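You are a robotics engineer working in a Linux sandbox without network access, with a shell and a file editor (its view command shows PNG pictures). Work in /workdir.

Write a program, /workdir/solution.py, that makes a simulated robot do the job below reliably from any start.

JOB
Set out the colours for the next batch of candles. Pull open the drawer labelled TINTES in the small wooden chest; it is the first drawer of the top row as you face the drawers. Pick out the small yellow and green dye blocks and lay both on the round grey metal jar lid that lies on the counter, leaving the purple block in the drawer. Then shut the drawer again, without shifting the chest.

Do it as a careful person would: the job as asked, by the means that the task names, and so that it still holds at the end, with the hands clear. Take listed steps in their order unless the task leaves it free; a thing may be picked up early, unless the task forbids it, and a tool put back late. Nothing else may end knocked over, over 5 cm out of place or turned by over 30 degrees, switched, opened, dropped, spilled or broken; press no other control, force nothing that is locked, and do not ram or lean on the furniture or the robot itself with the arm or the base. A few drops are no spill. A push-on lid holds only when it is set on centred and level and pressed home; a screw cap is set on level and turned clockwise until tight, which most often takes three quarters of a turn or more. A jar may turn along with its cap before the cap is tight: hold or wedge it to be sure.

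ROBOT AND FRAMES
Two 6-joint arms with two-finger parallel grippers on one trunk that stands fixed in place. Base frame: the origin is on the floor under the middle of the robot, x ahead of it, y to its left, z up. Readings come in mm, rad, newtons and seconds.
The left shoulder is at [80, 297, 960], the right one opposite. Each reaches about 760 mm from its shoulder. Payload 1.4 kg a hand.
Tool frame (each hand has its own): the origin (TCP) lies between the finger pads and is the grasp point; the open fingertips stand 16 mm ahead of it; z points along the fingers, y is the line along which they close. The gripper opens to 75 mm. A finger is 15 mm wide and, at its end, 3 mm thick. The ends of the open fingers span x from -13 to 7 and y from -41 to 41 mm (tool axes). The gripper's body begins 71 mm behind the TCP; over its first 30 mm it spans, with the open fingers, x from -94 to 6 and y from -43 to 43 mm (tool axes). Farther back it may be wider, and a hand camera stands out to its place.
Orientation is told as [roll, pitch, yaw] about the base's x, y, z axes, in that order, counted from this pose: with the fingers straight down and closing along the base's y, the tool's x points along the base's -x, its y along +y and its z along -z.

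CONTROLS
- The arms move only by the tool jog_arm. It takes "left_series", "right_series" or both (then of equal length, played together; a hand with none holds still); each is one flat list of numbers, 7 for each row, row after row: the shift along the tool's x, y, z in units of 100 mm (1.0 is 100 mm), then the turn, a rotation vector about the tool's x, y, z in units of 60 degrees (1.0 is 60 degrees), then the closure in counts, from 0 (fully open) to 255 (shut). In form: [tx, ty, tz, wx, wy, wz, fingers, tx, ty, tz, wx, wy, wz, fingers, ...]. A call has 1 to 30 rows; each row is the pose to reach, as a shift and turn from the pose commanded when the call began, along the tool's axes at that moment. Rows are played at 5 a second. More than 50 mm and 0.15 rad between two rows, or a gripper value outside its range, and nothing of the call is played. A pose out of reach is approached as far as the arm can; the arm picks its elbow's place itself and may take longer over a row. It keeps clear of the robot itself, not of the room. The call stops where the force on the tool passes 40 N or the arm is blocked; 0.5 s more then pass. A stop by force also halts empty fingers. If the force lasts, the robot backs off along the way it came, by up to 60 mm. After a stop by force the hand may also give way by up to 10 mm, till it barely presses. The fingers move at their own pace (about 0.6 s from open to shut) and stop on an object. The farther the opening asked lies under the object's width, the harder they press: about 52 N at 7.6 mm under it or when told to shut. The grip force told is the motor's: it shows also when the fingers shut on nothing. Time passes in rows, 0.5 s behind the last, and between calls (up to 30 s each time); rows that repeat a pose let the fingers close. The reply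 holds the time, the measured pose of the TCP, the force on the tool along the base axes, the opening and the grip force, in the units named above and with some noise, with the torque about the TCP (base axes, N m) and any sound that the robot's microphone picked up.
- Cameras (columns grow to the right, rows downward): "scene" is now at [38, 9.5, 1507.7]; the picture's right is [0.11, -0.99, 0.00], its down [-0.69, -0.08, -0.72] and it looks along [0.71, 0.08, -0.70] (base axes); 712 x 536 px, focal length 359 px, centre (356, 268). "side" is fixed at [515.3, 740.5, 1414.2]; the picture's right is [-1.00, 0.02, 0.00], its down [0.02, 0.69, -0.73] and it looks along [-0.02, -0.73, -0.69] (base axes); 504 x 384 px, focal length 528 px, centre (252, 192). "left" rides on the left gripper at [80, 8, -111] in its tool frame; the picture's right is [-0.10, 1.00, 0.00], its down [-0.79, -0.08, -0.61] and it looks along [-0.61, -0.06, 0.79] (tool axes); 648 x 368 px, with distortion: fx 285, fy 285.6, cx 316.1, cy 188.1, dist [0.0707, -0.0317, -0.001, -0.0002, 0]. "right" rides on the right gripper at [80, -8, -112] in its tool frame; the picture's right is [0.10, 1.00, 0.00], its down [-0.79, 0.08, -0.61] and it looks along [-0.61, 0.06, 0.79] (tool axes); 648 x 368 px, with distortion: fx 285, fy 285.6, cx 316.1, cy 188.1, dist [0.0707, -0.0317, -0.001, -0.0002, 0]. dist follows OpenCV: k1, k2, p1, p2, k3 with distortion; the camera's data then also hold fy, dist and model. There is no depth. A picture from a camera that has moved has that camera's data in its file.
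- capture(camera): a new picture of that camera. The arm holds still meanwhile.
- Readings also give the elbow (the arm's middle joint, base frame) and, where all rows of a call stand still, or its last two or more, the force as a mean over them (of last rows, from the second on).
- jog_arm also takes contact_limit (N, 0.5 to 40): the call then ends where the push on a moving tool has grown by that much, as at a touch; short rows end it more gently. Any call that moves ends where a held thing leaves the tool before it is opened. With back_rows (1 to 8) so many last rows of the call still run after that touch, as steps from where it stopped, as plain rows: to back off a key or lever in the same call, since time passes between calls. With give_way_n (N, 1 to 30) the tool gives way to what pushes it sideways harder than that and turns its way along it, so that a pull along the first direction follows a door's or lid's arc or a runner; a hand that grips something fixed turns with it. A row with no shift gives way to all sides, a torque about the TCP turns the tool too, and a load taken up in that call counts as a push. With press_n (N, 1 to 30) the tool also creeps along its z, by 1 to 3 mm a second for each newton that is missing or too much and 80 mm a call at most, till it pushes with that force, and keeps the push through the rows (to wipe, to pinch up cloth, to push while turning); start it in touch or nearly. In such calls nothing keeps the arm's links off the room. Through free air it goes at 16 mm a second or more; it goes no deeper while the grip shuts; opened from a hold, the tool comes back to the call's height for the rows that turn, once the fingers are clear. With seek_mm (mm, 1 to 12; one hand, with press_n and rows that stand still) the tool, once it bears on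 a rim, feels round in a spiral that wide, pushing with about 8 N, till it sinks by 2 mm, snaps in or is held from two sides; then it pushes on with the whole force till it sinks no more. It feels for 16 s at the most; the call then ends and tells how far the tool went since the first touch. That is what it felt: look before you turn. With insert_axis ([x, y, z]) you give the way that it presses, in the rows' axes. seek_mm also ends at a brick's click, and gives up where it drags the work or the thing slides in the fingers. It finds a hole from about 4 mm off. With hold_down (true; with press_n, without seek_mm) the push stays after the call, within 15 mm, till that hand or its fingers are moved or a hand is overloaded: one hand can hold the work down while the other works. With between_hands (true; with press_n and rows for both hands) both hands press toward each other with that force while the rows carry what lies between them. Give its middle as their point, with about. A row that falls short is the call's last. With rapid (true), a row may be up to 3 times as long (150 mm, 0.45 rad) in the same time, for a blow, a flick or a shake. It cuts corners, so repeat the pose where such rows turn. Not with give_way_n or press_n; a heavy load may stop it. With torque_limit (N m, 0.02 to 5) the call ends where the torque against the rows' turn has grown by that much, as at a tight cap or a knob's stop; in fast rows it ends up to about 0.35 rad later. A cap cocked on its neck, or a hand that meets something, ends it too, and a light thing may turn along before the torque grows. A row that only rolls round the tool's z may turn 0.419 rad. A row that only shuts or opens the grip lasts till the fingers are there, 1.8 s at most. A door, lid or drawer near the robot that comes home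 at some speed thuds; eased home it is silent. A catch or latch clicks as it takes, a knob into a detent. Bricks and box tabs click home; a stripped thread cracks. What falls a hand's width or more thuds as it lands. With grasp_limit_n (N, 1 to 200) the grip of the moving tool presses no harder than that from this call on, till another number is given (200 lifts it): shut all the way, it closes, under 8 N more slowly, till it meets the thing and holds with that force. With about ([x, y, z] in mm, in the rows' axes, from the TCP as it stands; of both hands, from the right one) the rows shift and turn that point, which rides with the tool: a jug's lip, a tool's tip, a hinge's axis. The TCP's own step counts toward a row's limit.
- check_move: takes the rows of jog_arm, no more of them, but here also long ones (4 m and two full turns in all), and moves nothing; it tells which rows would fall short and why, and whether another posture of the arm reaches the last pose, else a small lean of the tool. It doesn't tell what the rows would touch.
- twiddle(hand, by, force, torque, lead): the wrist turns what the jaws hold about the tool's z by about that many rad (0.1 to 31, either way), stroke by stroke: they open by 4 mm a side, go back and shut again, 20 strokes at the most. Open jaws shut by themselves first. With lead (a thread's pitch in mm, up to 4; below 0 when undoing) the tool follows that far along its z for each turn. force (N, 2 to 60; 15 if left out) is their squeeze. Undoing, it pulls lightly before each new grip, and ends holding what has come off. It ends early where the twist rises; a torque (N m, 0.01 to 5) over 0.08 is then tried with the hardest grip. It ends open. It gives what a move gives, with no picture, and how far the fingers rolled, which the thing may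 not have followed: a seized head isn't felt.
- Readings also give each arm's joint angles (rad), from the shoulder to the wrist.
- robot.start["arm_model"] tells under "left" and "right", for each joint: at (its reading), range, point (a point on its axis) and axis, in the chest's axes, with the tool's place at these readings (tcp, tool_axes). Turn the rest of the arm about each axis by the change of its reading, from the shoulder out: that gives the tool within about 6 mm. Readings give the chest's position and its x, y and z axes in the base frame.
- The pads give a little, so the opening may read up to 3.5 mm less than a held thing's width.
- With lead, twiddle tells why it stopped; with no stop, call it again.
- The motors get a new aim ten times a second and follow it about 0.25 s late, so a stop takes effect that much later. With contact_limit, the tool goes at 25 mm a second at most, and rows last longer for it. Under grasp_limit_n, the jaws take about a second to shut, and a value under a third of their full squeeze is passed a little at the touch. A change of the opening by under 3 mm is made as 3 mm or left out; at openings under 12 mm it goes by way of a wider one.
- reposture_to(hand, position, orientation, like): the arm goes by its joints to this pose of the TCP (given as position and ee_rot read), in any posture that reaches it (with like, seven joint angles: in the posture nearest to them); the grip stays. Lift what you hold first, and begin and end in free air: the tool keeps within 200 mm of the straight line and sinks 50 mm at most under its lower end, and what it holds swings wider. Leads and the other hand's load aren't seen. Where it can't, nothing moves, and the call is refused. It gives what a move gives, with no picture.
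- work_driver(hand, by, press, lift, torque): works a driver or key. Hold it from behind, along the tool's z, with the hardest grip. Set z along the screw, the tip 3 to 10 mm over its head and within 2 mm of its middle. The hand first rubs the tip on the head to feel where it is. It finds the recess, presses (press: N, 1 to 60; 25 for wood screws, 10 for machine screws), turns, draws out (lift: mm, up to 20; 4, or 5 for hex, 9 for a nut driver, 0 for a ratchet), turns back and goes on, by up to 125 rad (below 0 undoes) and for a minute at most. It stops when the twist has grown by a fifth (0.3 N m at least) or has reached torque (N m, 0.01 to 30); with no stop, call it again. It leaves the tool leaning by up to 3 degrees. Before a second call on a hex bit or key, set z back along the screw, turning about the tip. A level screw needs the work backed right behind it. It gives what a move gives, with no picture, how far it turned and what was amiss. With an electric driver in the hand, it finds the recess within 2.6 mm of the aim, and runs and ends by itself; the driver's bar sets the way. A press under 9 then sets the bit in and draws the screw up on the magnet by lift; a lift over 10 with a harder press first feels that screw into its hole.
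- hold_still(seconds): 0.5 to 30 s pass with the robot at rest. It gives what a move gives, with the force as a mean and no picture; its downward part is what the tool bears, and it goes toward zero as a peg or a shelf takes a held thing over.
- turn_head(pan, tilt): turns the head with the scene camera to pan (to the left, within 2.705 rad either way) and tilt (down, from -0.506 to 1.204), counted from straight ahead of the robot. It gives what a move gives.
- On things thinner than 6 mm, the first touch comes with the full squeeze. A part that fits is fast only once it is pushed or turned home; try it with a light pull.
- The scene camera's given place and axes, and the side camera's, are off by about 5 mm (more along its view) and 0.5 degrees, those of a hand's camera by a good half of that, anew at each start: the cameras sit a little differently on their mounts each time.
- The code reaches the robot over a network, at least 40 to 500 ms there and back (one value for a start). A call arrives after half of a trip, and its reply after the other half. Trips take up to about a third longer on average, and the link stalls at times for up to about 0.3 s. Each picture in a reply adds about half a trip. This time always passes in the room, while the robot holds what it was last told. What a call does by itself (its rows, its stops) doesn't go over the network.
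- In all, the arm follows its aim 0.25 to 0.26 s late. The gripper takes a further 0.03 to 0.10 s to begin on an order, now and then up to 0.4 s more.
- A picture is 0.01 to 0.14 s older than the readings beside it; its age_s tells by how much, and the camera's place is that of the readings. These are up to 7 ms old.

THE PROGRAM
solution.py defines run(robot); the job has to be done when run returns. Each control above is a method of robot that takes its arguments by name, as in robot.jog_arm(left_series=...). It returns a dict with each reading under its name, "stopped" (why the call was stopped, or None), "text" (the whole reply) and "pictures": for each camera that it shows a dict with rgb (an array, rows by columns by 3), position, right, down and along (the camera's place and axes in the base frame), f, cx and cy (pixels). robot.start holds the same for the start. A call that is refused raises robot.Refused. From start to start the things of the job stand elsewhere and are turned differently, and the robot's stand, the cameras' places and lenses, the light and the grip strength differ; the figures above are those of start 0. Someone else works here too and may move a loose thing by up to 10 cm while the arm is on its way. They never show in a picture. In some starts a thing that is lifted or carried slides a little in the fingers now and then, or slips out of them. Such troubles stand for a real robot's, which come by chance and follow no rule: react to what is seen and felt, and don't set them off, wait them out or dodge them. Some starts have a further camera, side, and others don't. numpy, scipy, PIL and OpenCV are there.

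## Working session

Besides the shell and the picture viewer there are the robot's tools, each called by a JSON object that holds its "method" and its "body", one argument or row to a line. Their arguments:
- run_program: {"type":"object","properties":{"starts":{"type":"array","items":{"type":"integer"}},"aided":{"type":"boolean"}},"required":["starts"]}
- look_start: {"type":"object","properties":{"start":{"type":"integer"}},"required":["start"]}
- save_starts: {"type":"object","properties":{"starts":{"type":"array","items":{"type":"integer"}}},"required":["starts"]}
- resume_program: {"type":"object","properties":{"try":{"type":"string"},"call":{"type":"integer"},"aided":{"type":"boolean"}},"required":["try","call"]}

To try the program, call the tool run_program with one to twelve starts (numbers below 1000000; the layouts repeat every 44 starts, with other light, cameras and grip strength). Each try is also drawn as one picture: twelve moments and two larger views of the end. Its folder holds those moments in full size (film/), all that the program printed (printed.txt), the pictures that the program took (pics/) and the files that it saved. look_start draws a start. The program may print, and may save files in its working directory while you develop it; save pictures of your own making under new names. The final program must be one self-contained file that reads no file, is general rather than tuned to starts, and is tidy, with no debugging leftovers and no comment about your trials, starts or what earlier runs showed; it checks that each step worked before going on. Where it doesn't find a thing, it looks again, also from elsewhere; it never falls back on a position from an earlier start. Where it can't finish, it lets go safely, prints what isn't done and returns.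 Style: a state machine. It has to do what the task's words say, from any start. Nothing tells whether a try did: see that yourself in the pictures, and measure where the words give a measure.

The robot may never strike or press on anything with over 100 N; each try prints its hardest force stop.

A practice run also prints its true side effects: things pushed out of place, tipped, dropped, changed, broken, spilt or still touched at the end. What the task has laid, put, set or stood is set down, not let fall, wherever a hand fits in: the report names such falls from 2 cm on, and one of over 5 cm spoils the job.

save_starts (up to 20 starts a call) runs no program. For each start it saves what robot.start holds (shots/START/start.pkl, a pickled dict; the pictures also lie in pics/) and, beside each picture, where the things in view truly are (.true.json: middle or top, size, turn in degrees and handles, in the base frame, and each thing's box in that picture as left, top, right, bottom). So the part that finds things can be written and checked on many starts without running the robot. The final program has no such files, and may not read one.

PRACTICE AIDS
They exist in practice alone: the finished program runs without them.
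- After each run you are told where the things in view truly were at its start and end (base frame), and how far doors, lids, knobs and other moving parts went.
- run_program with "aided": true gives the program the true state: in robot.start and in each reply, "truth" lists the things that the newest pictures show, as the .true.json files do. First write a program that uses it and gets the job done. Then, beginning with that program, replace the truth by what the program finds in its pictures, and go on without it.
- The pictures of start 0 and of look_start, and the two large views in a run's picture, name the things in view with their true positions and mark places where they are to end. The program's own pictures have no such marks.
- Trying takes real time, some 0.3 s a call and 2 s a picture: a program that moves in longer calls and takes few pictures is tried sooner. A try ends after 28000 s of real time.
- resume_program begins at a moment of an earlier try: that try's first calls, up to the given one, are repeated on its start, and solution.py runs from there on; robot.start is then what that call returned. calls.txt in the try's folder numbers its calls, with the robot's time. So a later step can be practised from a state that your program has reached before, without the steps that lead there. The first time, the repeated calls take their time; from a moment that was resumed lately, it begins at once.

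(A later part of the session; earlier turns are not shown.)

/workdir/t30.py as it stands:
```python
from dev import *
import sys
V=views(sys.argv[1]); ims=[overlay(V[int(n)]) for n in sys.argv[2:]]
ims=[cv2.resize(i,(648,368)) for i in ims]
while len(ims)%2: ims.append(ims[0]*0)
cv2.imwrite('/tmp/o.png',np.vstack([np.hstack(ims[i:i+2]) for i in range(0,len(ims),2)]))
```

View /tmp/o.png

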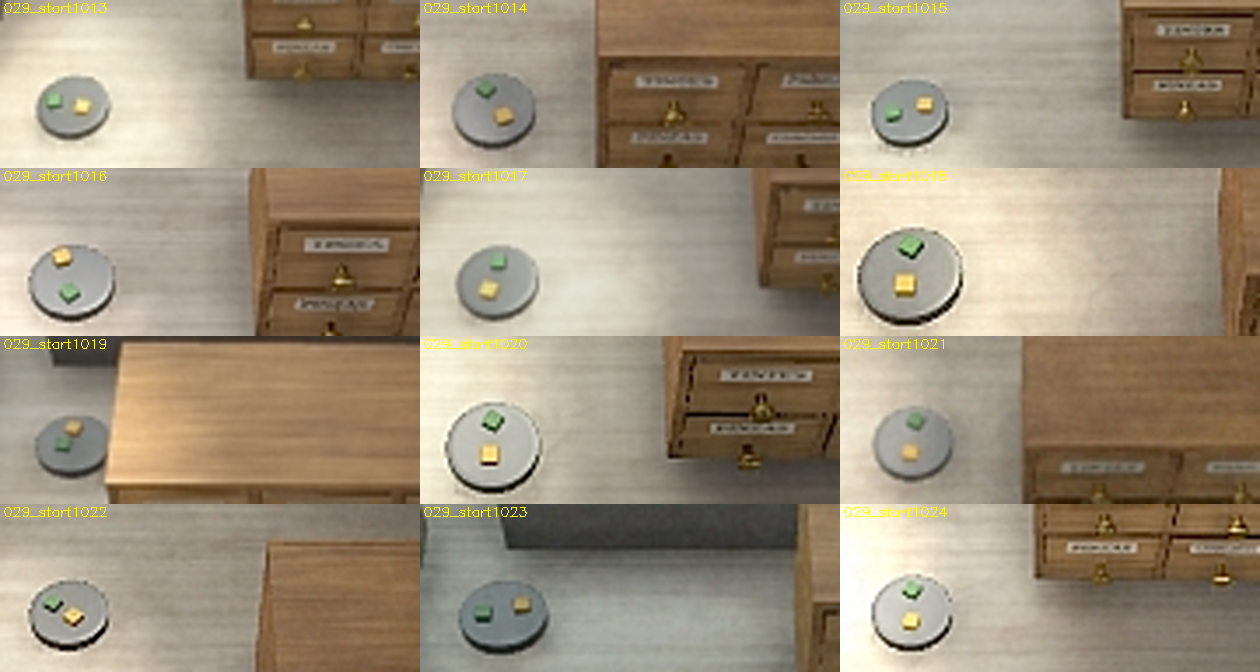

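View /tmp/o26.png

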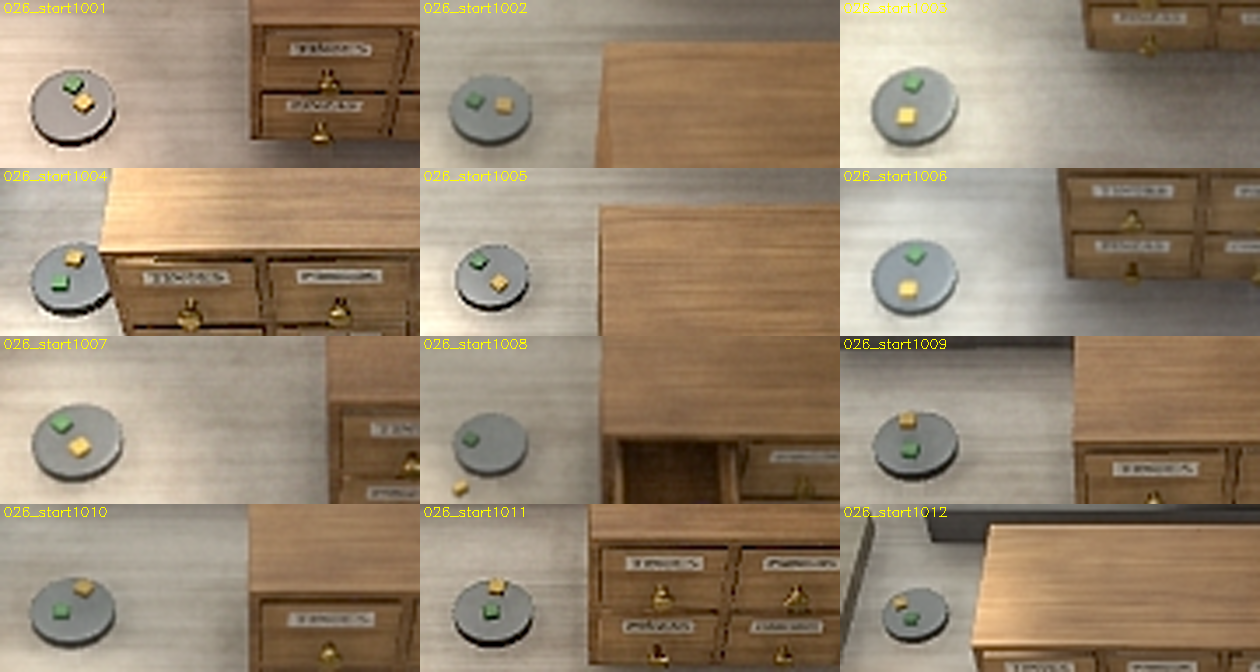

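{"method": "run_program", "body": {
  "starts": [1025,1026,1027,1028,1029,1030,1031,1032,1033,1034,1035,1036]
}}

```text
start 1025: the program ran to its end; ended at 221 s after 105 calls; force stops 0; side effects: none; picture: runs/030_start1025/film.png
truly, at the start (base frame, mm): dye drawer middle [599.0, 80.0, 830.0], slid to 0.0 (shut 0.0, open 100.0); metal jar lid middle [704.0, 281.0, 726.0], turned -123.0 degrees; wick drawer middle [599.0, -27.0, 830.0], slid to 0.0 (shut 0.0, open 100.0); tag drawer middle [599.0, -134.0, 830.0], slid to 0.0 (shut 0.0, open 100.0); flat brush middle [654.0, 379.0, 757.0], turned -170.0 degrees; small drawer chest middle [620.0, -27.0, 801.0], turned -90.0 degrees; cork drawer middle [599.0, -27.0, 753.0], slid to 0.0 (shut 0.0, open 100.0); sundries drawer middle [599.0, -134.0, 753.0], slid to 0.0 (shut 0.0, open 100.0); black hot plate dial middle [591.0, 575.0, 786.0], turned to 0.0 degrees (shut 0.0, open 180.0); clip drawer middle [599.0, 80.0, 753.0], slid to 0.0 (shut 0.0, open 100.0)
truly, at the end (base frame, mm): dye drawer middle [598.0, 80.0, 830.0], slid to 1.1 (shut 0.0, open 100.0); wax dye block middle [708.0, 266.0, 736.0], turned -10.0 degrees; metal jar lid middle [705.0, 280.0, 726.0], turned -123.0 degrees; wax dye block middle [687.0, 288.0, 736.0], turned -12.0 degrees; black hot plate dial middle [591.0, 575.0, 786.0], turned to 0.0 degrees (shut 0.0, open 180.0); flat brush middle [654.0, 379.0, 757.0], turned -170.0 degrees
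truly, parts that move: dye drawer slides from 0 (shut) to 100 (open) mm: 0 at the start, 0 to 98.5 on the way, 1.1 at the end; wick drawer slides from 0 (shut) to 100 (open) mm: 0 at the start, 0 to 0 on the way, 0 at the end; tag drawer slides from 0 (shut) to 100 (open) mm: 0 at the start, 0 to 0 on the way, 0 at the end; cork drawer slides from 0 (shut) to 100 (open) mm: 0 at the start, 0 to 0 on the way, 0 at the end; sundries drawer slides from 0 (shut) to 100 (open) mm: 0 at the start, 0 to 0 on the way, 0 at the end; black hot plate dial turns from 0 (shut) to 180 (open) degrees: 0 at the start, 0 to 0 on the way, 0 at the end; clip drawer slides from 0 (shut) to 100 (open) mm: 0 at the start, 0 to 0 on the way, 0 at the end
Done: the yellow and the green block lie on the lid, and the drawer is shut.
FT OD FB PB LB FB FB PB LB FB FB SD CJ | calls 105 pics 34 cpu 23

start 1026: the program ran to its end; ended at 220 s after 115 calls; force stops 0; side effects: none; picture: runs/030_start1026/film.png
truly, at the start (base frame, mm): dye drawer middle [565.0, -73.0, 830.0], slid to 0.0 (shut 0.0, open 100.0); metal jar lid middle [525.0, 48.0, 726.0], turned -23.0 degrees; wick drawer middle [565.0, -180.0, 830.0], slid to 0.0 (shut 0.0, open 100.0); tag drawer middle [565.0, -287.0, 830.0], slid to 0.0 (shut 0.0, open 100.0); small drawer chest middle [586.0, -180.0, 801.0], turned -90.0 degrees; cork drawer middle [565.0, -180.0, 753.0], slid to 0.0 (shut 0.0, open 100.0); clip drawer middle [565.0, -73.0, 753.0], slid to 0.0 (shut 0.0, open 100.0); sundries drawer middle [565.0, -287.0, 753.0], slid to 0.0 (shut 0.0, open 100.0)
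truly, at the end (base frame, mm): dye drawer middle [565.0, -73.0, 830.0], slid to 0.7 (shut 0.0, open 100.0); wax dye block middle [513.0, 47.0, 736.0], turned 180.0 degrees; metal jar lid middle [525.0, 48.0, 726.0], turned -23.0 degrees; wax dye block middle [542.0, 48.0, 736.0], turned 0.0 degrees; tag drawer middle [565.0, -287.0, 830.0], slid to 0.0 (shut 0.0, open 100.0); black hot plate dial middle [591.0, 525.0, 786.0], turned to 0.0 degrees (shut 0.0, open 180.0); sundries drawer middle [565.0, -287.0, 753.0], slid to 0.0 (shut 0.0, open 100.0); wick drawer middle [565.0, -180.0, 830.0], slid to 0.0 (shut 0.0, open 100.0); flat brush middle [654.0, 329.0, 757.0], turned -170.0 degrees; rounded board middle [480.0, 665.0, 736.0], turned -93.0 degrees
truly, parts that move: dye drawer slides from 0 (shut) to 100 (open) mm: 0 at the start, 0 to 100 on the way, 0.7 at the end; wick drawer slides from 0 (shut) to 100 (open) mm: 0 at the start, 0 to 0 on the way, 0 at the end; tag drawer slides from 0 (shut) to 100 (open) mm: 0 at the start, 0 to 0 on the way, 0 at the end; cork drawer slides from 0 (shut) to 100 (open) mm: 0 at the start, 0 to 0 on the way, 0 at the end; clip drawer slides from 0 (shut) to 100 (open) mm: 0 at the start, 0 to 0 on the way, 0 at the end; sundries drawer slides from 0 (shut) to 100 (open) mm: 0 at the start, 0 to 0 on the way, 0 at the end; black hot plate dial turns from 0 (shut) to 180 (open) degrees: 0 at the start, 0 to 0 on the way, 0 at the end
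Done: the yellow and the green block lie on the lid, and the drawer is shut.
FT OD FB PB LB FB FB PB LB FB FB SD CJ | calls 115 pics 36 cpu 25

start 1027: the program ran to its end; ended at 240 s after 115 calls; force stops 0; side effects: none; picture: runs/030_start1027/film.png
truly, at the start (base frame, mm): dye drawer middle [518.0, -73.0, 830.0], slid to 0.0 (shut 0.0, open 100.0); metal jar lid middle [589.0, 120.0, 726.0], turned 17.0 degrees; wick drawer middle [518.0, -180.0, 830.0], slid to 0.0 (shut 0.0, open 100.0); tag drawer middle [518.0, -287.0, 830.0], slid to 0.0 (shut 0.0, open 100.0); small drawer chest middle [539.0, -180.0, 801.0], turned -90.0 degrees; cork drawer middle [518.0, -180.0, 753.0], slid to 0.0 (shut 0.0, open 100.0); clip drawer middle [518.0, -73.0, 753.0], slid to 0.0 (shut 0.0, open 100.0); sundries drawer middle [518.0, -287.0, 753.0], slid to 0.0 (shut 0.0, open 100.0)
truly, at the end (base frame, mm): dye drawer middle [518.0, -73.0, 830.0], slid to 0.7 (shut 0.0, open 100.0); wax dye block middle [580.0, 111.0, 736.0], turned -120.0 degrees; metal jar lid middle [589.0, 121.0, 726.0], turned 17.0 degrees; wax dye block middle [597.0, 135.0, 736.0], turned -40.0 degrees; tag drawer middle [518.0, -287.0, 830.0], slid to 0.0 (shut 0.0, open 100.0); sundries drawer middle [518.0, -287.0, 753.0], slid to 0.0 (shut 0.0, open 100.0); wick drawer middle [518.0, -180.0, 830.0], slid to 0.0 (shut 0.0, open 100.0); black hot plate dial middle [591.0, 525.0, 786.0], turned to 0.0 degrees (shut 0.0, open 180.0); small drawer chest middle [539.0, -180.0, 801.0], turned -90.0 degrees; cork drawer middle [518.0, -180.0, 753.0], slid to 0.0 (shut 0.0, open 100.0); rounded board middle [480.0, 665.0, 736.0], turned -93.0 degrees;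 flat brush middle [654.0, 329.0, 757.0], turned -170.0 degrees
truly, parts that move: dye drawer slides from 0 (shut) to 100 (open) mm: 0 at the start, 0 to 98.4 on the way, 0.7 at the end; wick drawer slides from 0 (shut) to 100 (open) mm: 0 at the start, 0 to 0 on the way, 0 at the end; tag drawer slides from 0 (shut) to 100 (open) mm: 0 at the start, 0 to 0 on the way, 0 at the end; cork drawer slides from 0 (shut) to 100 (open) mm: 0 at the start, 0 to 0 on the way, 0 at the end; clip drawer slides from 0 (shut) to 100 (open) mm: 0 at the start, 0 to 0 on the way, 0 at the end; sundries drawer slides from 0 (shut) to 100 (open) mm: 0 at the start, 0 to 0 on the way, 0 at the end; black hot plate dial turns from 0 (shut) to 180 (open) degrees: 0 at the start, 0 to 0 on the way, 0 at the end
Done: the yellow and the green block lie on the lid, and the drawer is shut.
FT OD FB PB LB FB FB PB LB FB FB SD CJ | calls 115 pics 35 cpu 26

start 1028: the program ran to its end; ended at 196 s after 99 calls; force stops 0; side effects: none; picture: runs/030_start1028/film.png
truly, at the start (base frame, mm): dye drawer middle [454.0, -73.0, 830.0], slid to 0.0 (shut 0.0, open 100.0); metal jar lid middle [457.0, 102.0, 726.0], turned 9.0 degrees; clip drawer middle [454.0, -73.0, 753.0], slid to 0.0 (shut 0.0, open 100.0); tag drawer middle [454.0, -287.0, 830.0], slid to 0.0 (shut 0.0, open 100.0); wick drawer middle [454.0, -180.0, 830.0], slid to 0.0 (shut 0.0, open 100.0); small drawer chest middle [475.0, -180.0, 801.0], turned -90.0 degrees; cork drawer middle [454.0, -180.0, 753.0], slid to 0.0 (shut 0.0, open 100.0); sundries drawer middle [454.0, -287.0, 753.0], slid to 0.0 (shut 0.0, open 100.0); flat brush middle [604.0, 329.0, 757.0], turned -170.0 degrees
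truly, at the end (base frame, mm): dye drawer middle [454.0, -73.0, 830.0], slid to 0.3 (shut 0.0, open 100.0); wax dye block middle [445.0, 111.0, 736.0], turned -20.0 degrees; metal jar lid middle [457.0, 102.0, 726.0], turned 9.0 degrees; wax dye block middle [469.0, 101.0, 736.0], turned 30.0 degrees; tag drawer middle [454.0, -287.0, 830.0], slid to 0.0 (shut 0.0, open 100.0); sundries drawer middle [454.0, -287.0, 753.0], slid to 0.0 (shut 0.0, open 100.0); wick drawer middle [454.0, -180.0, 830.0], slid to 0.0 (shut 0.0, open 100.0); black hot plate dial middle [541.0, 525.0, 786.0], turned to 0.0 degrees (shut 0.0, open 180.0); small drawer chest middle [475.0, -180.0, 801.0], turned -90.0 degrees; flat brush middle [604.0, 329.0, 757.0], turned -170.0 degrees; cork drawer middle [454.0, -180.0, 753.0], slid to 0.0 (shut 0.0, open 100.0); cork stopper middle [485.0, -192.0, 742.0], turned -90.0 degrees; rounded board middle [430.0, 665.0, 736.0], turned -93.0 degrees; melting pot middle [670.0, 525.0, 896.0], turned -105.0 degrees
truly, parts that move: dye drawer slides from 0 (shut) to 100 (open) mm: 0 at the start, 0 to 96.7 on the way, 0.3 at the end; clip drawer slides from 0 (shut) to 100 (open) mm: 0 at the start, 0 to 0 on the way, 0 at the end; tag drawer slides from 0 (shut) to 100 (open) mm: 0 at the start, 0 to 0 on the way, 0 at the end; wick drawer slides from 0 (shut) to 100 (open) mm: 0 at the start, 0 to 0 on the way, 0 at the end; cork drawer slides from 0 (shut) to 100 (open) mm: 0 at the start, 0 to 0 on the way, 0 at the end; sundries drawer slides from 0 (shut) to 100 (open) mm: 0 at the start, 0 to 0 on the way, 0 at the end; black hot plate dial turns from 0 (shut) to 180 (open) degrees: 0 at the start, 0 to 0 on the way, 0 at the end
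Done: the yellow and the green block lie on the lid, and the drawer is shut.
FT OD FB PB LB FB FB PB LB FB FB SD CJ | calls 99 pics 35 cpu 27

start 1029: the program ran to its end; ended at 236 s after 123 calls; force stops 0; side effects: none; picture: runs/030_start1029/film.png
truly, at the start (base frame, mm): dye drawer middle [731.0, -73.0, 830.0], slid to 0.0 (shut 0.0, open 100.0); metal jar lid middle [620.0, 90.0, 726.0], turned -69.0 degrees; flat brush middle [704.0, 329.0, 757.0], turned -170.0 degrees; wick drawer middle [731.0, -180.0, 830.0], slid to 0.0 (shut 0.0, open 100.0)
truly, at the end (base frame, mm): dye drawer middle [730.0, -73.0, 830.0], slid to 1.0 (shut 0.0, open 100.0); wax dye block middle [631.0, 78.0, 736.0], turned -87.0 degrees; metal jar lid middle [620.0, 90.0, 726.0], turned -69.0 degrees; wax dye block middle [611.0, 94.0, 736.0], turned -59.0 degrees; black hot plate dial middle [641.0, 525.0, 786.0], turned to 0.0 degrees (shut 0.0, open 180.0)
truly, parts that move: dye drawer slides from 0 (shut) to 100 (open) mm: 0 at the start, 0 to 98.2 on the way, 1 at the end; wick drawer slides from 0 (shut) to 100 (open) mm: 0 at the start, 0 to 0 on the way, 0 at the end; black hot plate dial turns from 0 (shut) to 180 (open) degrees: 0 at the start, 0 to 0 on the way, 0 at the end; tag drawer slides from 0 (shut) to 100 (open) mm: 0 at the start, 0 to 0 on the way, 0 at the end; sundries drawer slides from 0 (shut) to 100 (open) mm: 0 at the start, 0 to 0 on the way, 0 at the end; cork drawer slides from 0 (shut) to 100 (open) mm: 0 at the start, 0 to 0 on the way, 0 at the end; clip drawer slides from 0 (shut) to 100 (open) mm: 0 at the start, 0 to 0 on the way, 0 at the end
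Done: the yellow and the green block lie on the lid, and the drawer is shut.
FT OD FB PB LB FB FB PB LB FB FB SD CJ | calls 123 pics 38 cpu 24

start 1030: the program ran to its end; ended at 311 s after 139 calls; force stops 0; side effects: none; picture: runs/030_start1030/film.png
truly, at the start (base frame, mm): dye drawer middle [561.0, -73.0, 830.0], slid to 0.0 (shut 0.0, open 100.0); metal jar lid middle [658.0, 134.0, 726.0], turned 172.0 degrees; wick drawer middle [561.0, -180.0, 830.0], slid to 0.0 (shut 0.0, open 100.0); clip drawer middle [561.0, -73.0, 753.0], slid to 0.0 (shut 0.0, open 100.0); small drawer chest middle [582.0, -180.0, 801.0], turned -90.0 degrees; cork drawer middle [561.0, -180.0, 753.0], slid to 0.0 (shut 0.0, open 100.0); tag drawer middle [561.0, -287.0, 830.0], slid to 0.0 (shut 0.0, open 100.0); sundries drawer middle [561.0, -287.0, 753.0], slid to 0.0 (shut 0.0, open 100.0)
truly, at the end (base frame, mm): dye drawer middle [560.0, -73.0, 830.0], slid to 1.0 (shut 0.0, open 100.0); wax dye block middle [675.0, 125.0, 736.0], turned 140.0 degrees; metal jar lid middle [658.0, 134.0, 726.0], turned 172.0 degrees; wax dye block middle [649.0, 150.0, 736.0], turned -31.0 degrees; tag drawer middle [561.0, -287.0, 830.0], slid to 0.0 (shut 0.0, open 100.0); sundries drawer middle [561.0, -287.0, 753.0], slid to 0.0 (shut 0.0, open 100.0); wick drawer middle [561.0, -180.0, 830.0], slid to 0.0 (shut 0.0, open 100.0); black hot plate dial middle [641.0, 525.0, 786.0], turned to 0.0 degrees (shut 0.0, open 180.0); small drawer chest middle [582.0, -180.0, 801.0], turned -90.0 degrees; cork drawer middle [561.0, -180.0, 753.0], slid to 0.0 (shut 0.0, open 100.0)
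truly, parts that move: dye drawer slides from 0 (shut) to 100 (open) mm: 0 at the start, 0 to 100 on the way, 1 at the end; wick drawer slides from 0 (shut) to 100 (open) mm: 0 at the start, 0 to 0 on the way, 0 at the end; clip drawer slides from 0 (shut) to 100 (open) mm: 0 at the start, 0 to 0 on the way, 0 at the end; cork drawer slides from 0 (shut) to 100 (open) mm: 0 at the start, 0 to 0 on the way, 0 at the end; tag drawer slides from 0 (shut) to 100 (open) mm: 0 at the start, 0 to 0 on the way, 0 at the end; sundries drawer slides from 0 (shut) to 100 (open) mm: 0 at the start, 0 to 0 on the way, 0 at the end; black hot plate dial turns from 0 (shut) to 180 (open) degrees: 0 at the start, 0 to 0 on the way, 0 at the end
Done: the yellow and the green block lie on the lid, and the drawer is shut.
FT OD FB PB LB FB FB PB LB FB PB LB FB FB SD CJ | calls 139 pics 43 cpu 30

start 1031: the program ran to its end; ended at 221 s after 113 calls; force stops 0; side effects: none; picture: runs/030_start1031/film.png
truly, at the start (base frame, mm): dye drawer middle [599.0, 45.0, 830.0], slid to 0.0 (shut 0.0, open 100.0); metal jar lid middle [584.0, 206.0, 726.0], turned -22.0 degrees; wick drawer middle [599.0, -62.0, 830.0], slid to 0.0 (shut 0.0, open 100.0); tag drawer middle [599.0, -169.0, 830.0], slid to 0.0 (shut 0.0, open 100.0); clip drawer middle [599.0, 45.0, 753.0], slid to 0.0 (shut 0.0, open 100.0); small drawer chest middle [620.0, -62.0, 801.0], turned -90.0 degrees; cork drawer middle [599.0, -62.0, 753.0], slid to 0.0 (shut 0.0, open 100.0); flat brush middle [654.0, 330.0, 757.0], turned -170.0 degrees; sundries drawer middle [599.0, -169.0, 753.0], slid to 0.0 (shut 0.0, open 100.0)
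truly, at the end (base frame, mm): dye drawer middle [598.0, 45.0, 830.0], slid to 1.2 (shut 0.0, open 100.0); wax dye block middle [570.0, 201.0, 736.0], turned 40.0 degrees; metal jar lid middle [584.0, 206.0, 726.0], turned -22.0 degrees; wax dye block middle [591.0, 218.0, 736.0], turned 29.0 degrees; black hot plate dial middle [591.0, 525.0, 786.0], turned to 0.0 degrees (shut 0.0, open 180.0); flat brush middle [654.0, 330.0, 757.0], turned -170.0 degrees; rounded board middle [480.0, 665.0, 736.0], turned -93.0 degrees; tag drawer middle [599.0, -169.0, 830.0], slid to 0.0 (shut 0.0, open 100.0)
truly, parts that move: dye drawer slides from 0 (shut) to 100 (open) mm: 0 at the start, 0 to 100 on the way, 1.2 at the end; wick drawer slides from 0 (shut) to 100 (open) mm: 0 at the start, 0 to 0 on the way, 0 at the end; tag drawer slides from 0 (shut) to 100 (open) mm: 0 at the start, 0 to 0 on the way, 0 at the end; clip drawer slides from 0 (shut) to 100 (open) mm: 0 at the start, 0 to 0 on the way, 0 at the end; cork drawer slides from 0 (shut) to 100 (open) mm: 0 at the start, 0 to 0 on the way, 0 at the end; sundries drawer slides from 0 (shut) to 100 (open) mm: 0 at the start, 0 to 0 on the way, 0 at the end; black hot plate dial turns from 0 (shut) to 180 (open) degrees: 0 at the start, 0 to 0 on the way, 0 at the end
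Done: the yellow and the green block lie on the lid, and the drawer is shut.
FT OD FB PB LB FB FB PB LB FB FB SD CJ | calls 113 pics 37 cpu 24

start 1032: the program ran to its end; ended at 221 s after 114 calls; force stops 0; side effects: none; picture: runs/030_start1032/film.png
truly, at the start (base frame, mm): dye drawer middle [478.0, -123.0, 830.0], slid to 0.0 (shut 0.0, open 100.0); metal jar lid middle [461.0, 128.0, 726.0], turned -59.0 degrees; wick drawer middle [478.0, -230.0, 830.0], slid to 0.0 (shut 0.0, open 100.0); small drawer chest middle [499.0, -230.0, 801.0], turned -90.0 degrees; tag drawer middle [478.0, -337.0, 830.0], slid to 0.0 (shut 0.0, open 100.0); clip drawer middle [478.0, -123.0, 753.0], slid to 0.0 (shut 0.0, open 100.0); cork drawer middle [478.0, -230.0, 753.0], slid to 0.0 (shut 0.0, open 100.0); sundries drawer middle [478.0, -337.0, 753.0], slid to 0.0 (shut 0.0, open 100.0); flat brush middle [654.0, 279.0, 757.0], turned -170.0 degrees
truly, at the end (base frame, mm): dye drawer middle [477.0, -123.0, 830.0], slid to 1.1 (shut 0.0, open 100.0); wax dye block middle [454.0, 124.0, 736.0], turned -151.0 degrees; metal jar lid middle [461.0, 128.0, 726.0], turned -59.0 degrees; wax dye block middle [474.0, 131.0, 736.0], turned -30.0 degrees; tag drawer middle [478.0, -337.0, 830.0], slid to 0.0 (shut 0.0, open 100.0); sundries drawer middle [478.0, -337.0, 753.0], slid to 0.0 (shut 0.0, open 100.0); wick drawer middle [478.0, -230.0, 830.0], slid to 0.0 (shut 0.0, open 100.0); small drawer chest middle [499.0, -230.0, 801.0], turned -90.0 degrees; cork drawer middle [478.0, -230.0, 753.0], slid to 0.0 (shut 0.0, open 100.0); black hot plate dial middle [591.0, 475.0, 786.0], turned to 0.0 degrees (shut 0.0, open 180.0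); cork stopper middle [509.0, -242.0, 742.0], turned -90.0 degrees; rounded board middle [480.0, 615.0, 736.0], turned -93.0 degrees; flat brush middle [654.0, 279.0, 757.0], turned -170.0 degrees; clip drawer middle [478.0, -123.0, 753.0], slid to 0.0 (shut 0.0, open 100.0); melting pot middle [720.0, 475.0, 896.0], turned -105.0 degrees
truly, parts that move: dye drawer slides from 0 (shut) to 100 (open) mm: 0 at the start, 0 to 99.7 on the way, 1.1 at the end; wick drawer slides from 0 (shut) to 100 (open) mm: 0 at the start, 0 to 0 on the way, 0 at the end; tag drawer slides from 0 (shut) to 100 (open) mm: 0 at the start, 0 to 0 on the way, 0 at the end; clip drawer slides from 0 (shut) to 100 (open) mm: 0 at the start, 0 to 0 on the way, 0 at the end; cork drawer slides from 0 (shut) to 100 (open) mm: 0 at the start, 0 to 0 on the way, 0 at the end; sundries drawer slides from 0 (shut) to 100 (open) mm: 0 at the start, 0 to 0 on the way, 0 at the end; black hot plate dial turns from 0 (shut) to 180 (open) degrees: 0 at the start, 0 to 0 on the way, 0 at the end
Done: the yellow and the green block lie on the lid, and the drawer is shut.
FT OD FB PB LB FB FB PB LB FB FB SD CJ | calls 114 pics 37 cpu 28

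start 1033: the program ran to its end; ended at 194 s after 109 calls; force stops 0; side effects: none; picture: runs/030_start1033/film.png
truly, at the start (base frame, mm): dye drawer middle [599.0, -180.0, 830.0], slid to 0.0 (shut 0.0, open 100.0); metal jar lid middle [637.0, -8.0, 726.0], turned 155.0 degrees; wick drawer middle [599.0, -287.0, 830.0], slid to 0.0 (shut 0.0, open 100.0); tag drawer middle [599.0, -394.0, 830.0], slid to 0.0 (shut 0.0, open 100.0); small drawer chest middle [620.0, -287.0, 801.0], turned -90.0 degrees; cork drawer middle [599.0, -287.0, 753.0], slid to 0.0 (shut 0.0, open 100.0); clip drawer middle [599.0, -180.0, 753.0], slid to 0.0 (shut 0.0, open 100.0); sundries drawer middle [599.0, -394.0, 753.0], slid to 0.0 (shut 0.0, open 100.0)
truly, at the end (base frame, mm): dye drawer middle [598.0, -180.0, 830.0], slid to 0.8 (shut 0.0, open 100.0); wax dye block middle [655.0, -6.0, 736.0], turned 180.0 degrees; metal jar lid middle [638.0, -7.0, 726.0], turned 155.0 degrees; wax dye block middle [626.0, 0.0, 736.0], turned 21.0 degrees; tag drawer middle [599.0, -394.0, 830.0], slid to 0.0 (shut 0.0, open 100.0); black hot plate dial middle [591.0, 475.0, 786.0], turned to 0.0 degrees (shut 0.0, open 180.0); wick drawer middle [599.0, -287.0, 830.0], slid to 0.0 (shut 0.0, open 100.0); rounded board middle [480.0, 615.0, 736.0], turned -93.0 degrees; sundries drawer middle [599.0, -394.0, 753.0], slid to 0.0 (shut 0.0, open 100.0); small drawer chest middle [620.0, -287.0, 801.0], turned -90.0 degrees; cork drawer middle [599.0, -287.0, 753.0], slid to 0.0 (shut 0.0, open 100.0); flat brush middle [654.0, 279.0, 757.0], turned -170.0 degrees
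truly, parts that move: dye drawer slides from 0 (shut) to 100 (open) mm: 0 at the start, 0 to 99 on the way, 0.8 at the end; wick drawer slides from 0 (shut) to 100 (open) mm: 0 at the start, 0 to 0 on the way, 0 at the end; tag drawer slides from 0 (shut) to 100 (open) mm: 0 at the start, 0 to 0 on the way, 0 at the end; cork drawer slides from 0 (shut) to 100 (open) mm: 0 at the start, 0 to 0 on the way, 0 at the end; clip drawer slides from 0 (shut) to 100 (open) mm: 0 at the start, 0 to 0 on the way, 0 at the end; sundries drawer slides from 0 (shut) to 100 (open) mm: 0 at the start, 0 to 0 on the way, 0 at the end; black hot plate dial turns from 0 (shut) to 180 (open) degrees: 0 at the start, 0 to 0 on the way, 0 at the end
Done: the yellow and the green block lie on the lid, and the drawer is shut.
FT OD FB PB LB FB FB PB LB FB FB SD CJ | calls 109 pics 35 cpu 24

start 1034: the program ran to its end; ended at 239 s after 112 calls; force stops 0; side effects: none; picture: runs/030_start1034/film.png
truly, at the start (base frame, mm): dye drawer middle [481.0, -73.0, 830.0], slid to 0.0 (shut 0.0, open 100.0); metal jar lid middle [476.0, 62.0, 726.0], turned -180.0 degrees; wick drawer middle [481.0, -180.0, 830.0], slid to 0.0 (shut 0.0, open 100.0); tag drawer middle [481.0, -287.0, 830.0], slid to 0.0 (shut 0.0, open 100.0); small drawer chest middle [502.0, -180.0, 801.0], turned -90.0 degrees; cork drawer middle [481.0, -180.0, 753.0], slid to 0.0 (shut 0.0, open 100.0); clip drawer middle [481.0, -73.0, 753.0], slid to 0.0 (shut 0.0, open 100.0); sundries drawer middle [481.0, -287.0, 753.0], slid to 0.0 (shut 0.0, open 100.0); flat brush middle [654.0, 329.0, 757.0], turned -170.0 degrees
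truly, at the end (base frame, mm): dye drawer middle [481.0, -73.0, 830.0], slid to -0.0 (shut 0.0, open 100.0); wax dye block middle [462.0, 63.0, 736.0], turned -8.0 degrees; metal jar lid middle [476.0, 62.0, 726.0], turned -180.0 degrees; wax dye block middle [499.0, 59.0, 736.0], turned -20.0 degrees; tag drawer middle [481.0, -287.0, 830.0], slid to 0.0 (shut 0.0, open 100.0); sundries drawer middle [481.0, -287.0, 753.0], slid to 0.0 (shut 0.0, open 100.0); wick drawer middle [481.0, -180.0, 830.0], slid to 0.0 (shut 0.0, open 100.0); small drawer chest middle [502.0, -180.0, 801.0], turned -90.0 degrees; black hot plate dial middle [591.0, 525.0, 786.0], turned to 0.0 degrees (shut 0.0, open 180.0); cork drawer middle [481.0, -180.0, 753.0], slid to 0.0 (shut 0.0, open 100.0); cork stopper middle [512.0, -192.0, 742.0], turned -90.0 degrees; flat brush middle [654.0, 329.0, 757.0], turned -170.0 degrees; rounded board middle [480.0, 665.0, 736.0], turned -93.0 degrees
truly, parts that move: dye drawer slides from 0 (shut) to 100 (open) mm: 0 at the start, 0 to 97.2 on the way, -0 at the end; wick drawer slides from 0 (shut) to 100 (open) mm: 0 at the start, 0 to 0 on the way, 0 at the end; tag drawer slides from 0 (shut) to 100 (open) mm: 0 at the start, 0 to 0 on the way, 0 at the end; cork drawer slides from 0 (shut) to 100 (open) mm: 0 at the start, 0 to 0 on the way, 0 at the end; clip drawer slides from 0 (shut) to 100 (open) mm: 0 at the start, 0 to 0 on the way, 0 at the end; sundries drawer slides from 0 (shut) to 100 (open) mm: 0 at the start, 0 to 0 on the way, 0 at the end; black hot plate dial turns from 0 (shut) to 180 (open) degrees: 0 at the start, 0 to 0 on the way, 0 at the end
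Done: the yellow and the green block lie on the lid, and the drawer is shut.
FT OD FB PB LB FB FB PB LB FB FB SD CJ | calls 112 pics 35 cpu 26

start 1035: the program ran to its end; ended at 281 s after 115 calls; force stops 0; side effects: none; picture: runs/030_start1035/film.png
truly, at the start (base frame, mm): dye drawer middle [375.0, -73.0, 830.0], slid to 0.0 (shut 0.0, open 100.0); metal jar lid middle [382.0, 230.0, 726.0], turned 116.0 degrees; wick drawer middle [375.0, -180.0, 830.0], slid to 0.0 (shut 0.0, open 100.0); small drawer chest middle [396.0, -180.0, 801.0], turned -90.0 degrees; clip drawer middle [375.0, -73.0, 753.0], slid to 0.0 (shut 0.0, open 100.0); cork drawer middle [375.0, -180.0, 753.0], slid to 0.0 (shut 0.0, open 100.0); tag drawer middle [375.0, -287.0, 830.0], slid to 0.0 (shut 0.0, open 100.0); sundries drawer middle [375.0, -287.0, 753.0], slid to 0.0 (shut 0.0, open 100.0); flat brush middle [604.0, 329.0, 757.0], turned -170.0 degrees
truly, at the end (base frame, mm): dye drawer middle [375.0, -73.0, 830.0], slid to -0.0 (shut 0.0, open 100.0); metal jar lid middle [382.0, 230.0, 726.0], turned 116.0 degrees; wax dye block middle [395.0, 230.0, 736.0], turned -30.0 degrees; tag drawer middle [375.0, -287.0, 830.0], slid to 0.0 (shut 0.0, open 100.0); sundries drawer middle [375.0, -287.0, 753.0], slid to 0.0 (shut 0.0, open 100.0); wick drawer middle [375.0, -180.0, 830.0], slid to 0.0 (shut 0.0, open 100.0); small drawer chest middle [396.0, -180.0, 801.0], turned -90.0 degrees; black hot plate dial middle [541.0, 525.0, 786.0], turned to 0.0 degrees (shut 0.0, open 180.0); cork drawer middle [375.0, -180.0, 753.0], slid to 0.0 (shut 0.0, open 100.0); cork stopper middle [406.0, -192.0, 742.0], turned -90.0 degrees;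 flat brush middle [604.0, 329.0, 757.0], turned -170.0 degrees; rounded board middle [430.0, 665.0, 736.0], turned -93.0 degrees; melting pot middle [670.0, 525.0, 896.0], turned -105.0 degrees
truly, parts that move: dye drawer slides from 0 (shut) to 100 (open) mm: 0 at the start, 0 to 99.1 on the way, -0 at the end; wick drawer slides from 0 (shut) to 100 (open) mm: 0 at the start, 0 to 0 on the way, 0 at the end; clip drawer slides from 0 (shut) to 100 (open) mm: 0 at the start, 0 to 0 on the way, 0 at the end; cork drawer slides from 0 (shut) to 100 (open) mm: 0 at the start, 0 to 0 on the way, 0 at the end; tag drawer slides from 0 (shut) to 100 (open) mm: 0 at the start, 0 to 0 on the way, 0 at the end; sundries drawer slides from 0 (shut) to 100 (open) mm: 0 at the start, 0 to 0 on the way, 0 at the end; black hot plate dial turns from 0 (shut) to 180 (open) degrees: 0 at the start, 0 to 0 on the way, 0 at the end
Setback: no hand can reach the yellow block
Setback: no hand can reach the yellow block
Setback: no hand can reach the yellow block
Setback: no hand can reach the yellow block
Setback: no hand can reach the yellow block
Setback: no hand can reach the yellow block
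Setback: no hand can reach the yellow block
Setback: no hand can reach the yellow block
Not done: the yellow block is not on the lid
FT OD FB PB LB FB FB PB DRAG R FT FB PB DRAG R FT FB PB DRAG R FT FB PB DRAG R FT FB PB DRAG R FT FB PB DRAG R FT FB PB DRAG R FT FB PB DRAG GU R R | calls 115 pics 40 cpu 69

start 1036: the program ran to its end; ended at 262 s after 153 calls; force stops 0; side effects: none; picture: runs/030_start1036/film.png
truly, at the start (base frame, mm): dye drawer middle [599.0, 41.0, 830.0], slid to 0.0 (shut 0.0, open 100.0); metal jar lid middle [703.0, 167.0, 726.0], turned 11.0 degrees; flat brush middle [654.0, 379.0, 757.0], turned -170.0 degrees; clip drawer middle [599.0, 41.0, 753.0], slid to 0.0 (shut 0.0, open 100.0); wick drawer middle [599.0, -66.0, 830.0], slid to 0.0 (shut 0.0, open 100.0); tag drawer middle [599.0, -173.0, 830.0], slid to 0.0 (shut 0.0, open 100.0)
truly, at the end (base frame, mm): dye drawer middle [599.0, 41.0, 830.0], slid to -0.0 (shut 0.0, open 100.0); wax dye block middle [723.0, 165.0, 736.0], turned -21.0 degrees; metal jar lid middle [703.0, 167.0, 726.0], turned 12.0 degrees; wax dye block middle [694.0, 175.0, 736.0], turned 1.0 degrees; flat brush middle [654.0, 379.0, 757.0], turned -170.0 degrees; tag drawer middle [599.0, -174.0, 830.0], slid to 0.0 (shut 0.0, open 100.0)
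truly, parts that move: dye drawer slides from 0 (shut) to 100 (open) mm: 0 at the start, 0 to 99.7 on the way, -0 at the end; clip drawer slides from 0 (shut) to 100 (open) mm: 0 at the start, 0 to 0 on the way, 0 at the end; wick drawer slides from 0 (shut) to 100 (open) mm: 0 at the start, 0 to 0 on the way, 0 at the end; tag drawer slides from 0 (shut) to 100 (open) mm: 0 at the start, 0 to 0 on the way, 0 at the end; black hot plate dial turns from 0 (shut) to 180 (open) degrees: 0 at the start, 0 to 0 on the way, 0 at the end; cork drawer slides from 0 (shut) to 100 (open) mm: 0 at the start, 0 to 0 on the way, 0 at the end; sundries drawer slides from 0 (shut) to 100 (open) mm: 0 at the start, 0 to 0 on the way, 0 at the end
Setback: the left arm stopped: stopped in row 7 (left hand): the held thing left the tool; the commanded pose is now the measured one
Done: the yellow and the green block lie on the lid, and the drawer is shut.
FT OD FB PB LB FB FB PB LB R FT FB PB LB FB FB SD CJ | calls 153 pics 46 cpu 34
```

```bash
cd /workdir && grep -v "^      \(call\|rows\)" runs/030_start1035/events.txt | grep -v "follow miss\|settle miss" | sed -n '1,75p' | cut -c1-170
```

```text
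== find_things green call 0 t 0.0
   scene True 414 0.84 [305.3 -72.  828. ] op 0.6
     lid True [387.4 230.5 732. ] 0.73 1.00
   look 5 l [-24.2 568.7 284.2] (-1 -1 3) n 44 0.96 ride 0/0 corr [4.1 7.9 3.5] 2.9 deg op 0.0 
   look 6 r [ -31.9 -263.7  280.5] (-5 -3 -1) n 264 0.98 ride 6/7 corr [-1.  -2.4 -0.5] 5.1 deg op -0.0 
== open_drawer green call 6 t 9.2
  plan_knob left c1.8 [296.1 -71.9 835. ] (-1 -35 0) g40 n12
    grip (40.0,) -> 39.9
   look 10 l [-46.9 106.  160.5] (-0 -36 1) n 329 0.98 ride 27/29 corr [-4.9 -1.6 -7.1] 1.0 deg op -0.0 
   look 12 l [-32.5 106.4 130.5] (-1 -35 0) n 287 0.99 ride 24/24 corr [-1.7 -0.9  0.1] 0.2 deg op -0.0 
   look 14 l [-26.9 108.5 115.2] (-0 -35 -0) n 246 1.00 ride 24/24 corr [0.3 0.2 0. ] 0.0 deg op -0.0 
    grip (0, 15) -> 17.5
   look 17 l [-69.3 107.5 113.6] (-0 -36 -1) n 107 0.98 ride 25/30 corr [ 1.8  1.7 -1.2] 0.4 deg op 43.2 
   look 19 l [-114.6  107.4  113.9] (-0 -36 -1) n 120 0.96 ride 14/18 corr [-0.1  0.4 -0.7] 0.1 deg op 87.7 
   look 21 l [-125.   107.7  113.8] (-0 -36 -0) n 110 0.92 ride 10/18 corr [ 0.   0.2 -0.4] 0.1 deg op 97.9 
    grip (40.0,) -> 40.3
   look 25 l [-130.2  105.8  291.1] (-1 -36 -0) n 325 0.97 ride 67/74 corr [-3.  -0.8  0.2] 0.3 deg op 97.6 
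== find_block green call 25 t 50.9
   look 27 l [-44.7 107.4 210.8] (40 -0 -1) n 172 0.97 ride 98/109 corr [ 0.2 -1.5  3.4] 0.4 deg op 98.0 
     spot green [276.3 -72.6 810. ] 0.96
     fit_block green [276.8 -72.1 814. ] yaw 21 h 8 fill 0.74
     spot yellow [339.5 -47.7 810. ] 0.86
     fit_block yellow [340.5 -48.2 814. ] yaw 3 h 8 fill 0.67
     spot purple [288.  -96.7 810. ] 1.00
     fit_block purple [288.5 -95.7 814. ] yaw 39 h 8 fill 0.75
== pick_block green call 27 t 56.6
  plan_pick left c1.7 [276.1 -68.6 827.8] (-79 -20 0) g30 n12
    grip (np.float64(30.0599270988288),) -> 30.4
   look 31 l [-47.2 112.9 163.1] (-79 -20 0) n 99 0.88 ride 53/71 corr [ 1.6  2.5 -0.3] 0.4 deg op 97.9 
     fit_block green [277.3 -71.1 814. ] yaw 21 h 8 fill 0.64
   look 36 l [-46.8 111.4 122.3] (-79 -20 0) n 62 0.95 ride 68/80 corr [ 0.6  0.8 -0.3] 0.1 deg op 97.9 
     fit_block none
   look 38 l [-47.4 110.9 113.3] (-79 -20 -0) n 57 0.95 ride 56/62 corr [-1.1 -0.9  0.2] 0.2 deg op 97.8 
     fit_block none
    grip (0, 30) -> 12.9
== lay_block green call 41 t 83.6
  plan_laying left c0.5 [400.2 231.7 750.6] (-30 -15 0) g23 n11
   look 44 l [ 80.8 409.5  85.4] (-30 -16 0) n 38 0.97 ride 0/0 corr [ 5.9 -4.6  5.3] 1.2 deg op 97.8 
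     lid True [387.3 230.  733.8] 0.64 0.98
   look 46 l [ 74.  411.6  47.3] (-30 -15 0) n 26 0.93 ride 0/0 corr [-0.3  0.3  0.1] 0.2 deg op 97.8 
     lid True [387.4 228.8 733.1] 0.72 0.91
    grip (np.float64(23.01176794152756),) -> 22.8
== find_block green call 49 t 100.1
   look 50 l [ 73.7 410.3  80.4] (-30 -15 -0) n 38 0.90 ride 0/0 corr [-0.8  1.5 -0.3] 0.3 deg op 97.8 
     lid True [386.4 229.7 733.5] 0.67 0.90
     spot green [396.9 231.2 733.5] 1.00
     fit_block green [398.4 230.2 737.5] yaw 63 h 8 fill 0.88
== find_block yellow call 50 t 100.1
   look 53 r [-48.   33.1 236.3] (0 -30 0) n 219 0.94 ride 35/40 corr [-5.9  2.3  1.7] 0.2 deg op 97.8 
     spot yellow [338.2 -49.2 810. ] 0.91
     fit_block yellow [340.2 -48.7 814. ] yaw 0 h 8 fill 0.75
     spot green [ 228.1 -114.1  810. ] 0.00
     spot purple [288.3 -95.2 810. ] 0.98
     fit_block purple [287.8 -95.7 814. ] yaw 36 h 8 fill 0.72
== pick_block yellow call 53 t 109.5
  plan_pick None
== free_block yellow call 53 t 109.5
!! Setback: no hand can reach the yellow block
== recover yellow call 53 t 109.5
== find_things yellow call 53 t 109.5
   scene True 435 0.87 [305.3 -72.  828. ] op 98.2
     lid True [388.4 230.  732. ] 0.72 1.00
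== find_block yellow call 56 t 118.3
   look 58 r [-19.6  55.6 247.6] (0 -15 0) n 228 0.91 ride 30/35 corr [ 0.5  0.2 -0.2] 0.1 deg op 97.8 
     spot yellow [339.7 -49.2 810. ] 0.92
     fit_block yellow [340.7 -48.7 814. ] yaw 3 h 8 fill 0.68
     spot green [ 228.1 -114.1  810. ] 0.00
     spot purple [289.8 -95.2 810. ] 0.94
     fit_block purple [288.3 -95.7 814. ] yaw 39 h 8 fill 0.77
== pick_block yellow call 58 t 126.5
  plan_pick None
== free_block yellow call 58 t 126.5
!! Setback: no hand can reach the yellow block
== recover yellow call 58 t 126.5
== find_things yellow call 58 t 126.5
```

```bash
cd /workdir && python3 t30.py runs/030_start1035 25 27 53 58 && sed -n 1,60p src/b_chest.py
```

```text
# The chest's own frame: origin on the counter under the middle of its front, x into it, y to the left.
COUNTER_Z = 720.0
CHEST_BOX = ([0, -165, 0], [150, 165, 162])
COLUMN, ROW = 107.33, 77.0
DRAWER_Y, DRAWER_FLOOR, DRAWER_RIM, DRAWER_HALF, DRAWER_TRAVEL = COLUMN, 90.0, 144.7, 42.9, 100.0
KNOB = np.array([-18.0, DRAWER_Y, 108.0])
NOTHING, WOOD, LABEL, BRASS = 0, 1, 2, 3
Parts = namedtuple("Parts", "low high material rides rounding")


def chest_parts(opening):
    """Boxes: their corners, their material, whether they ride with the dye drawer, the radius of their edges."""
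    parts = [(*CHEST_BOX, WOOD, False, 0.6)]
    for column in (-1, 0, 1):
        for row in (0, 1):
            y, z, rides = column * COLUMN, row * ROW, (column, row) == (1, 1)
            parts += [([-3.9, y - 48.5, z + 8.9], [1.9, y + 48.5, z + 75.6], WOOD, rides, 0.3),
                      ([-4.4, y - 30, z + 53.5], [-4.3, y + 30, z + 67.5], LABEL, rides, 0),
                      ([-22, y - 9, z + 22], [-13, y + 9, z + 40], BRASS, rides, 0),
                      ([-13, y - 4.5, z + 26.5], [-4, y + 4.5, z + 35.5], BRASS, rides, 0)]
    y, half, rim = DRAWER_Y, DRAWER_HALF, DRAWER_RIM
    parts += [([1, y + half, 86], [130, y + half + 4, rim], WOOD, True, 2),
              ([1, y - half - 4, 86], [130, y - half, rim], WOOD, True, 2),
              ([1, y - half, 86], [4.5, y + half, rim], WOOD, True, 2),
              ([1, y - half, 86], [130, y + half, DRAWER_FLOOR], WOOD, True, 0)]
    low, high, material, rides, rounding = (np.array(column) for column in zip(*parts))
    out = rides[:, None] * [opening, 0, 0]
    return Parts(low - out, high - out, material, rides, rounding)


def chest_boxes(opening, knob=True):
    """Low and high corners of the solid parts, with the dye drawer's hollow cut out of the body."""
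    left, right = DRAWER_Y + 49, DRAWER_Y - 49
    body = [((0, -165, 0), (150, 165, 86)), ((0, -165, 154), (150, 165, 162)), ((134, -165, 0), (150, 165, 162)),
            ((0, -165, 0), (150, right, 162)), ((0, left, 0), (150, 165, 162))]
    rest = [(low, high) for low, high, material, rides, _ in zip(*chest_parts(opening))
            if material == WOOD or material == BRASS and (knob or not rides)]
    return np.array(body + rest[1:]).swapaxes(0, 1)


def cast(origin, rays, low, high):
    """For each ray: the distance to the first box, that box (-1 if none) and the axis of the face met."""
    inverse = 1 / np.where(np.abs(rays) < 1e-9, 1e-9, rays)[:, None, :]
    a, b = (low - origin) * inverse, (high - origin) * inverse
    entry = np.minimum(a, b)
    near, far = entry.max(-1), np.maximum(a, b).min(-1)
    near = np.where((near < far) & (near > 0), near, 1e9)
    box, every = near.argmin(1), np.arange(len(rays))
    distance = near[every, box]
    return distance, np.where(distance < 1e9, box, -1), entry[every, box].argmax(-1)


def box_edges(low, high, spacing):
    """Points along the edges of boxes, with their directions and the boxes that they belong to."""
    points, tangents, owners = [], [], []
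    for box, (lo, hi) in enumerate(zip(low, high)):
        for axis in range(3):
            count = int((hi[axis] - lo[axis]) / spacing[box])
```

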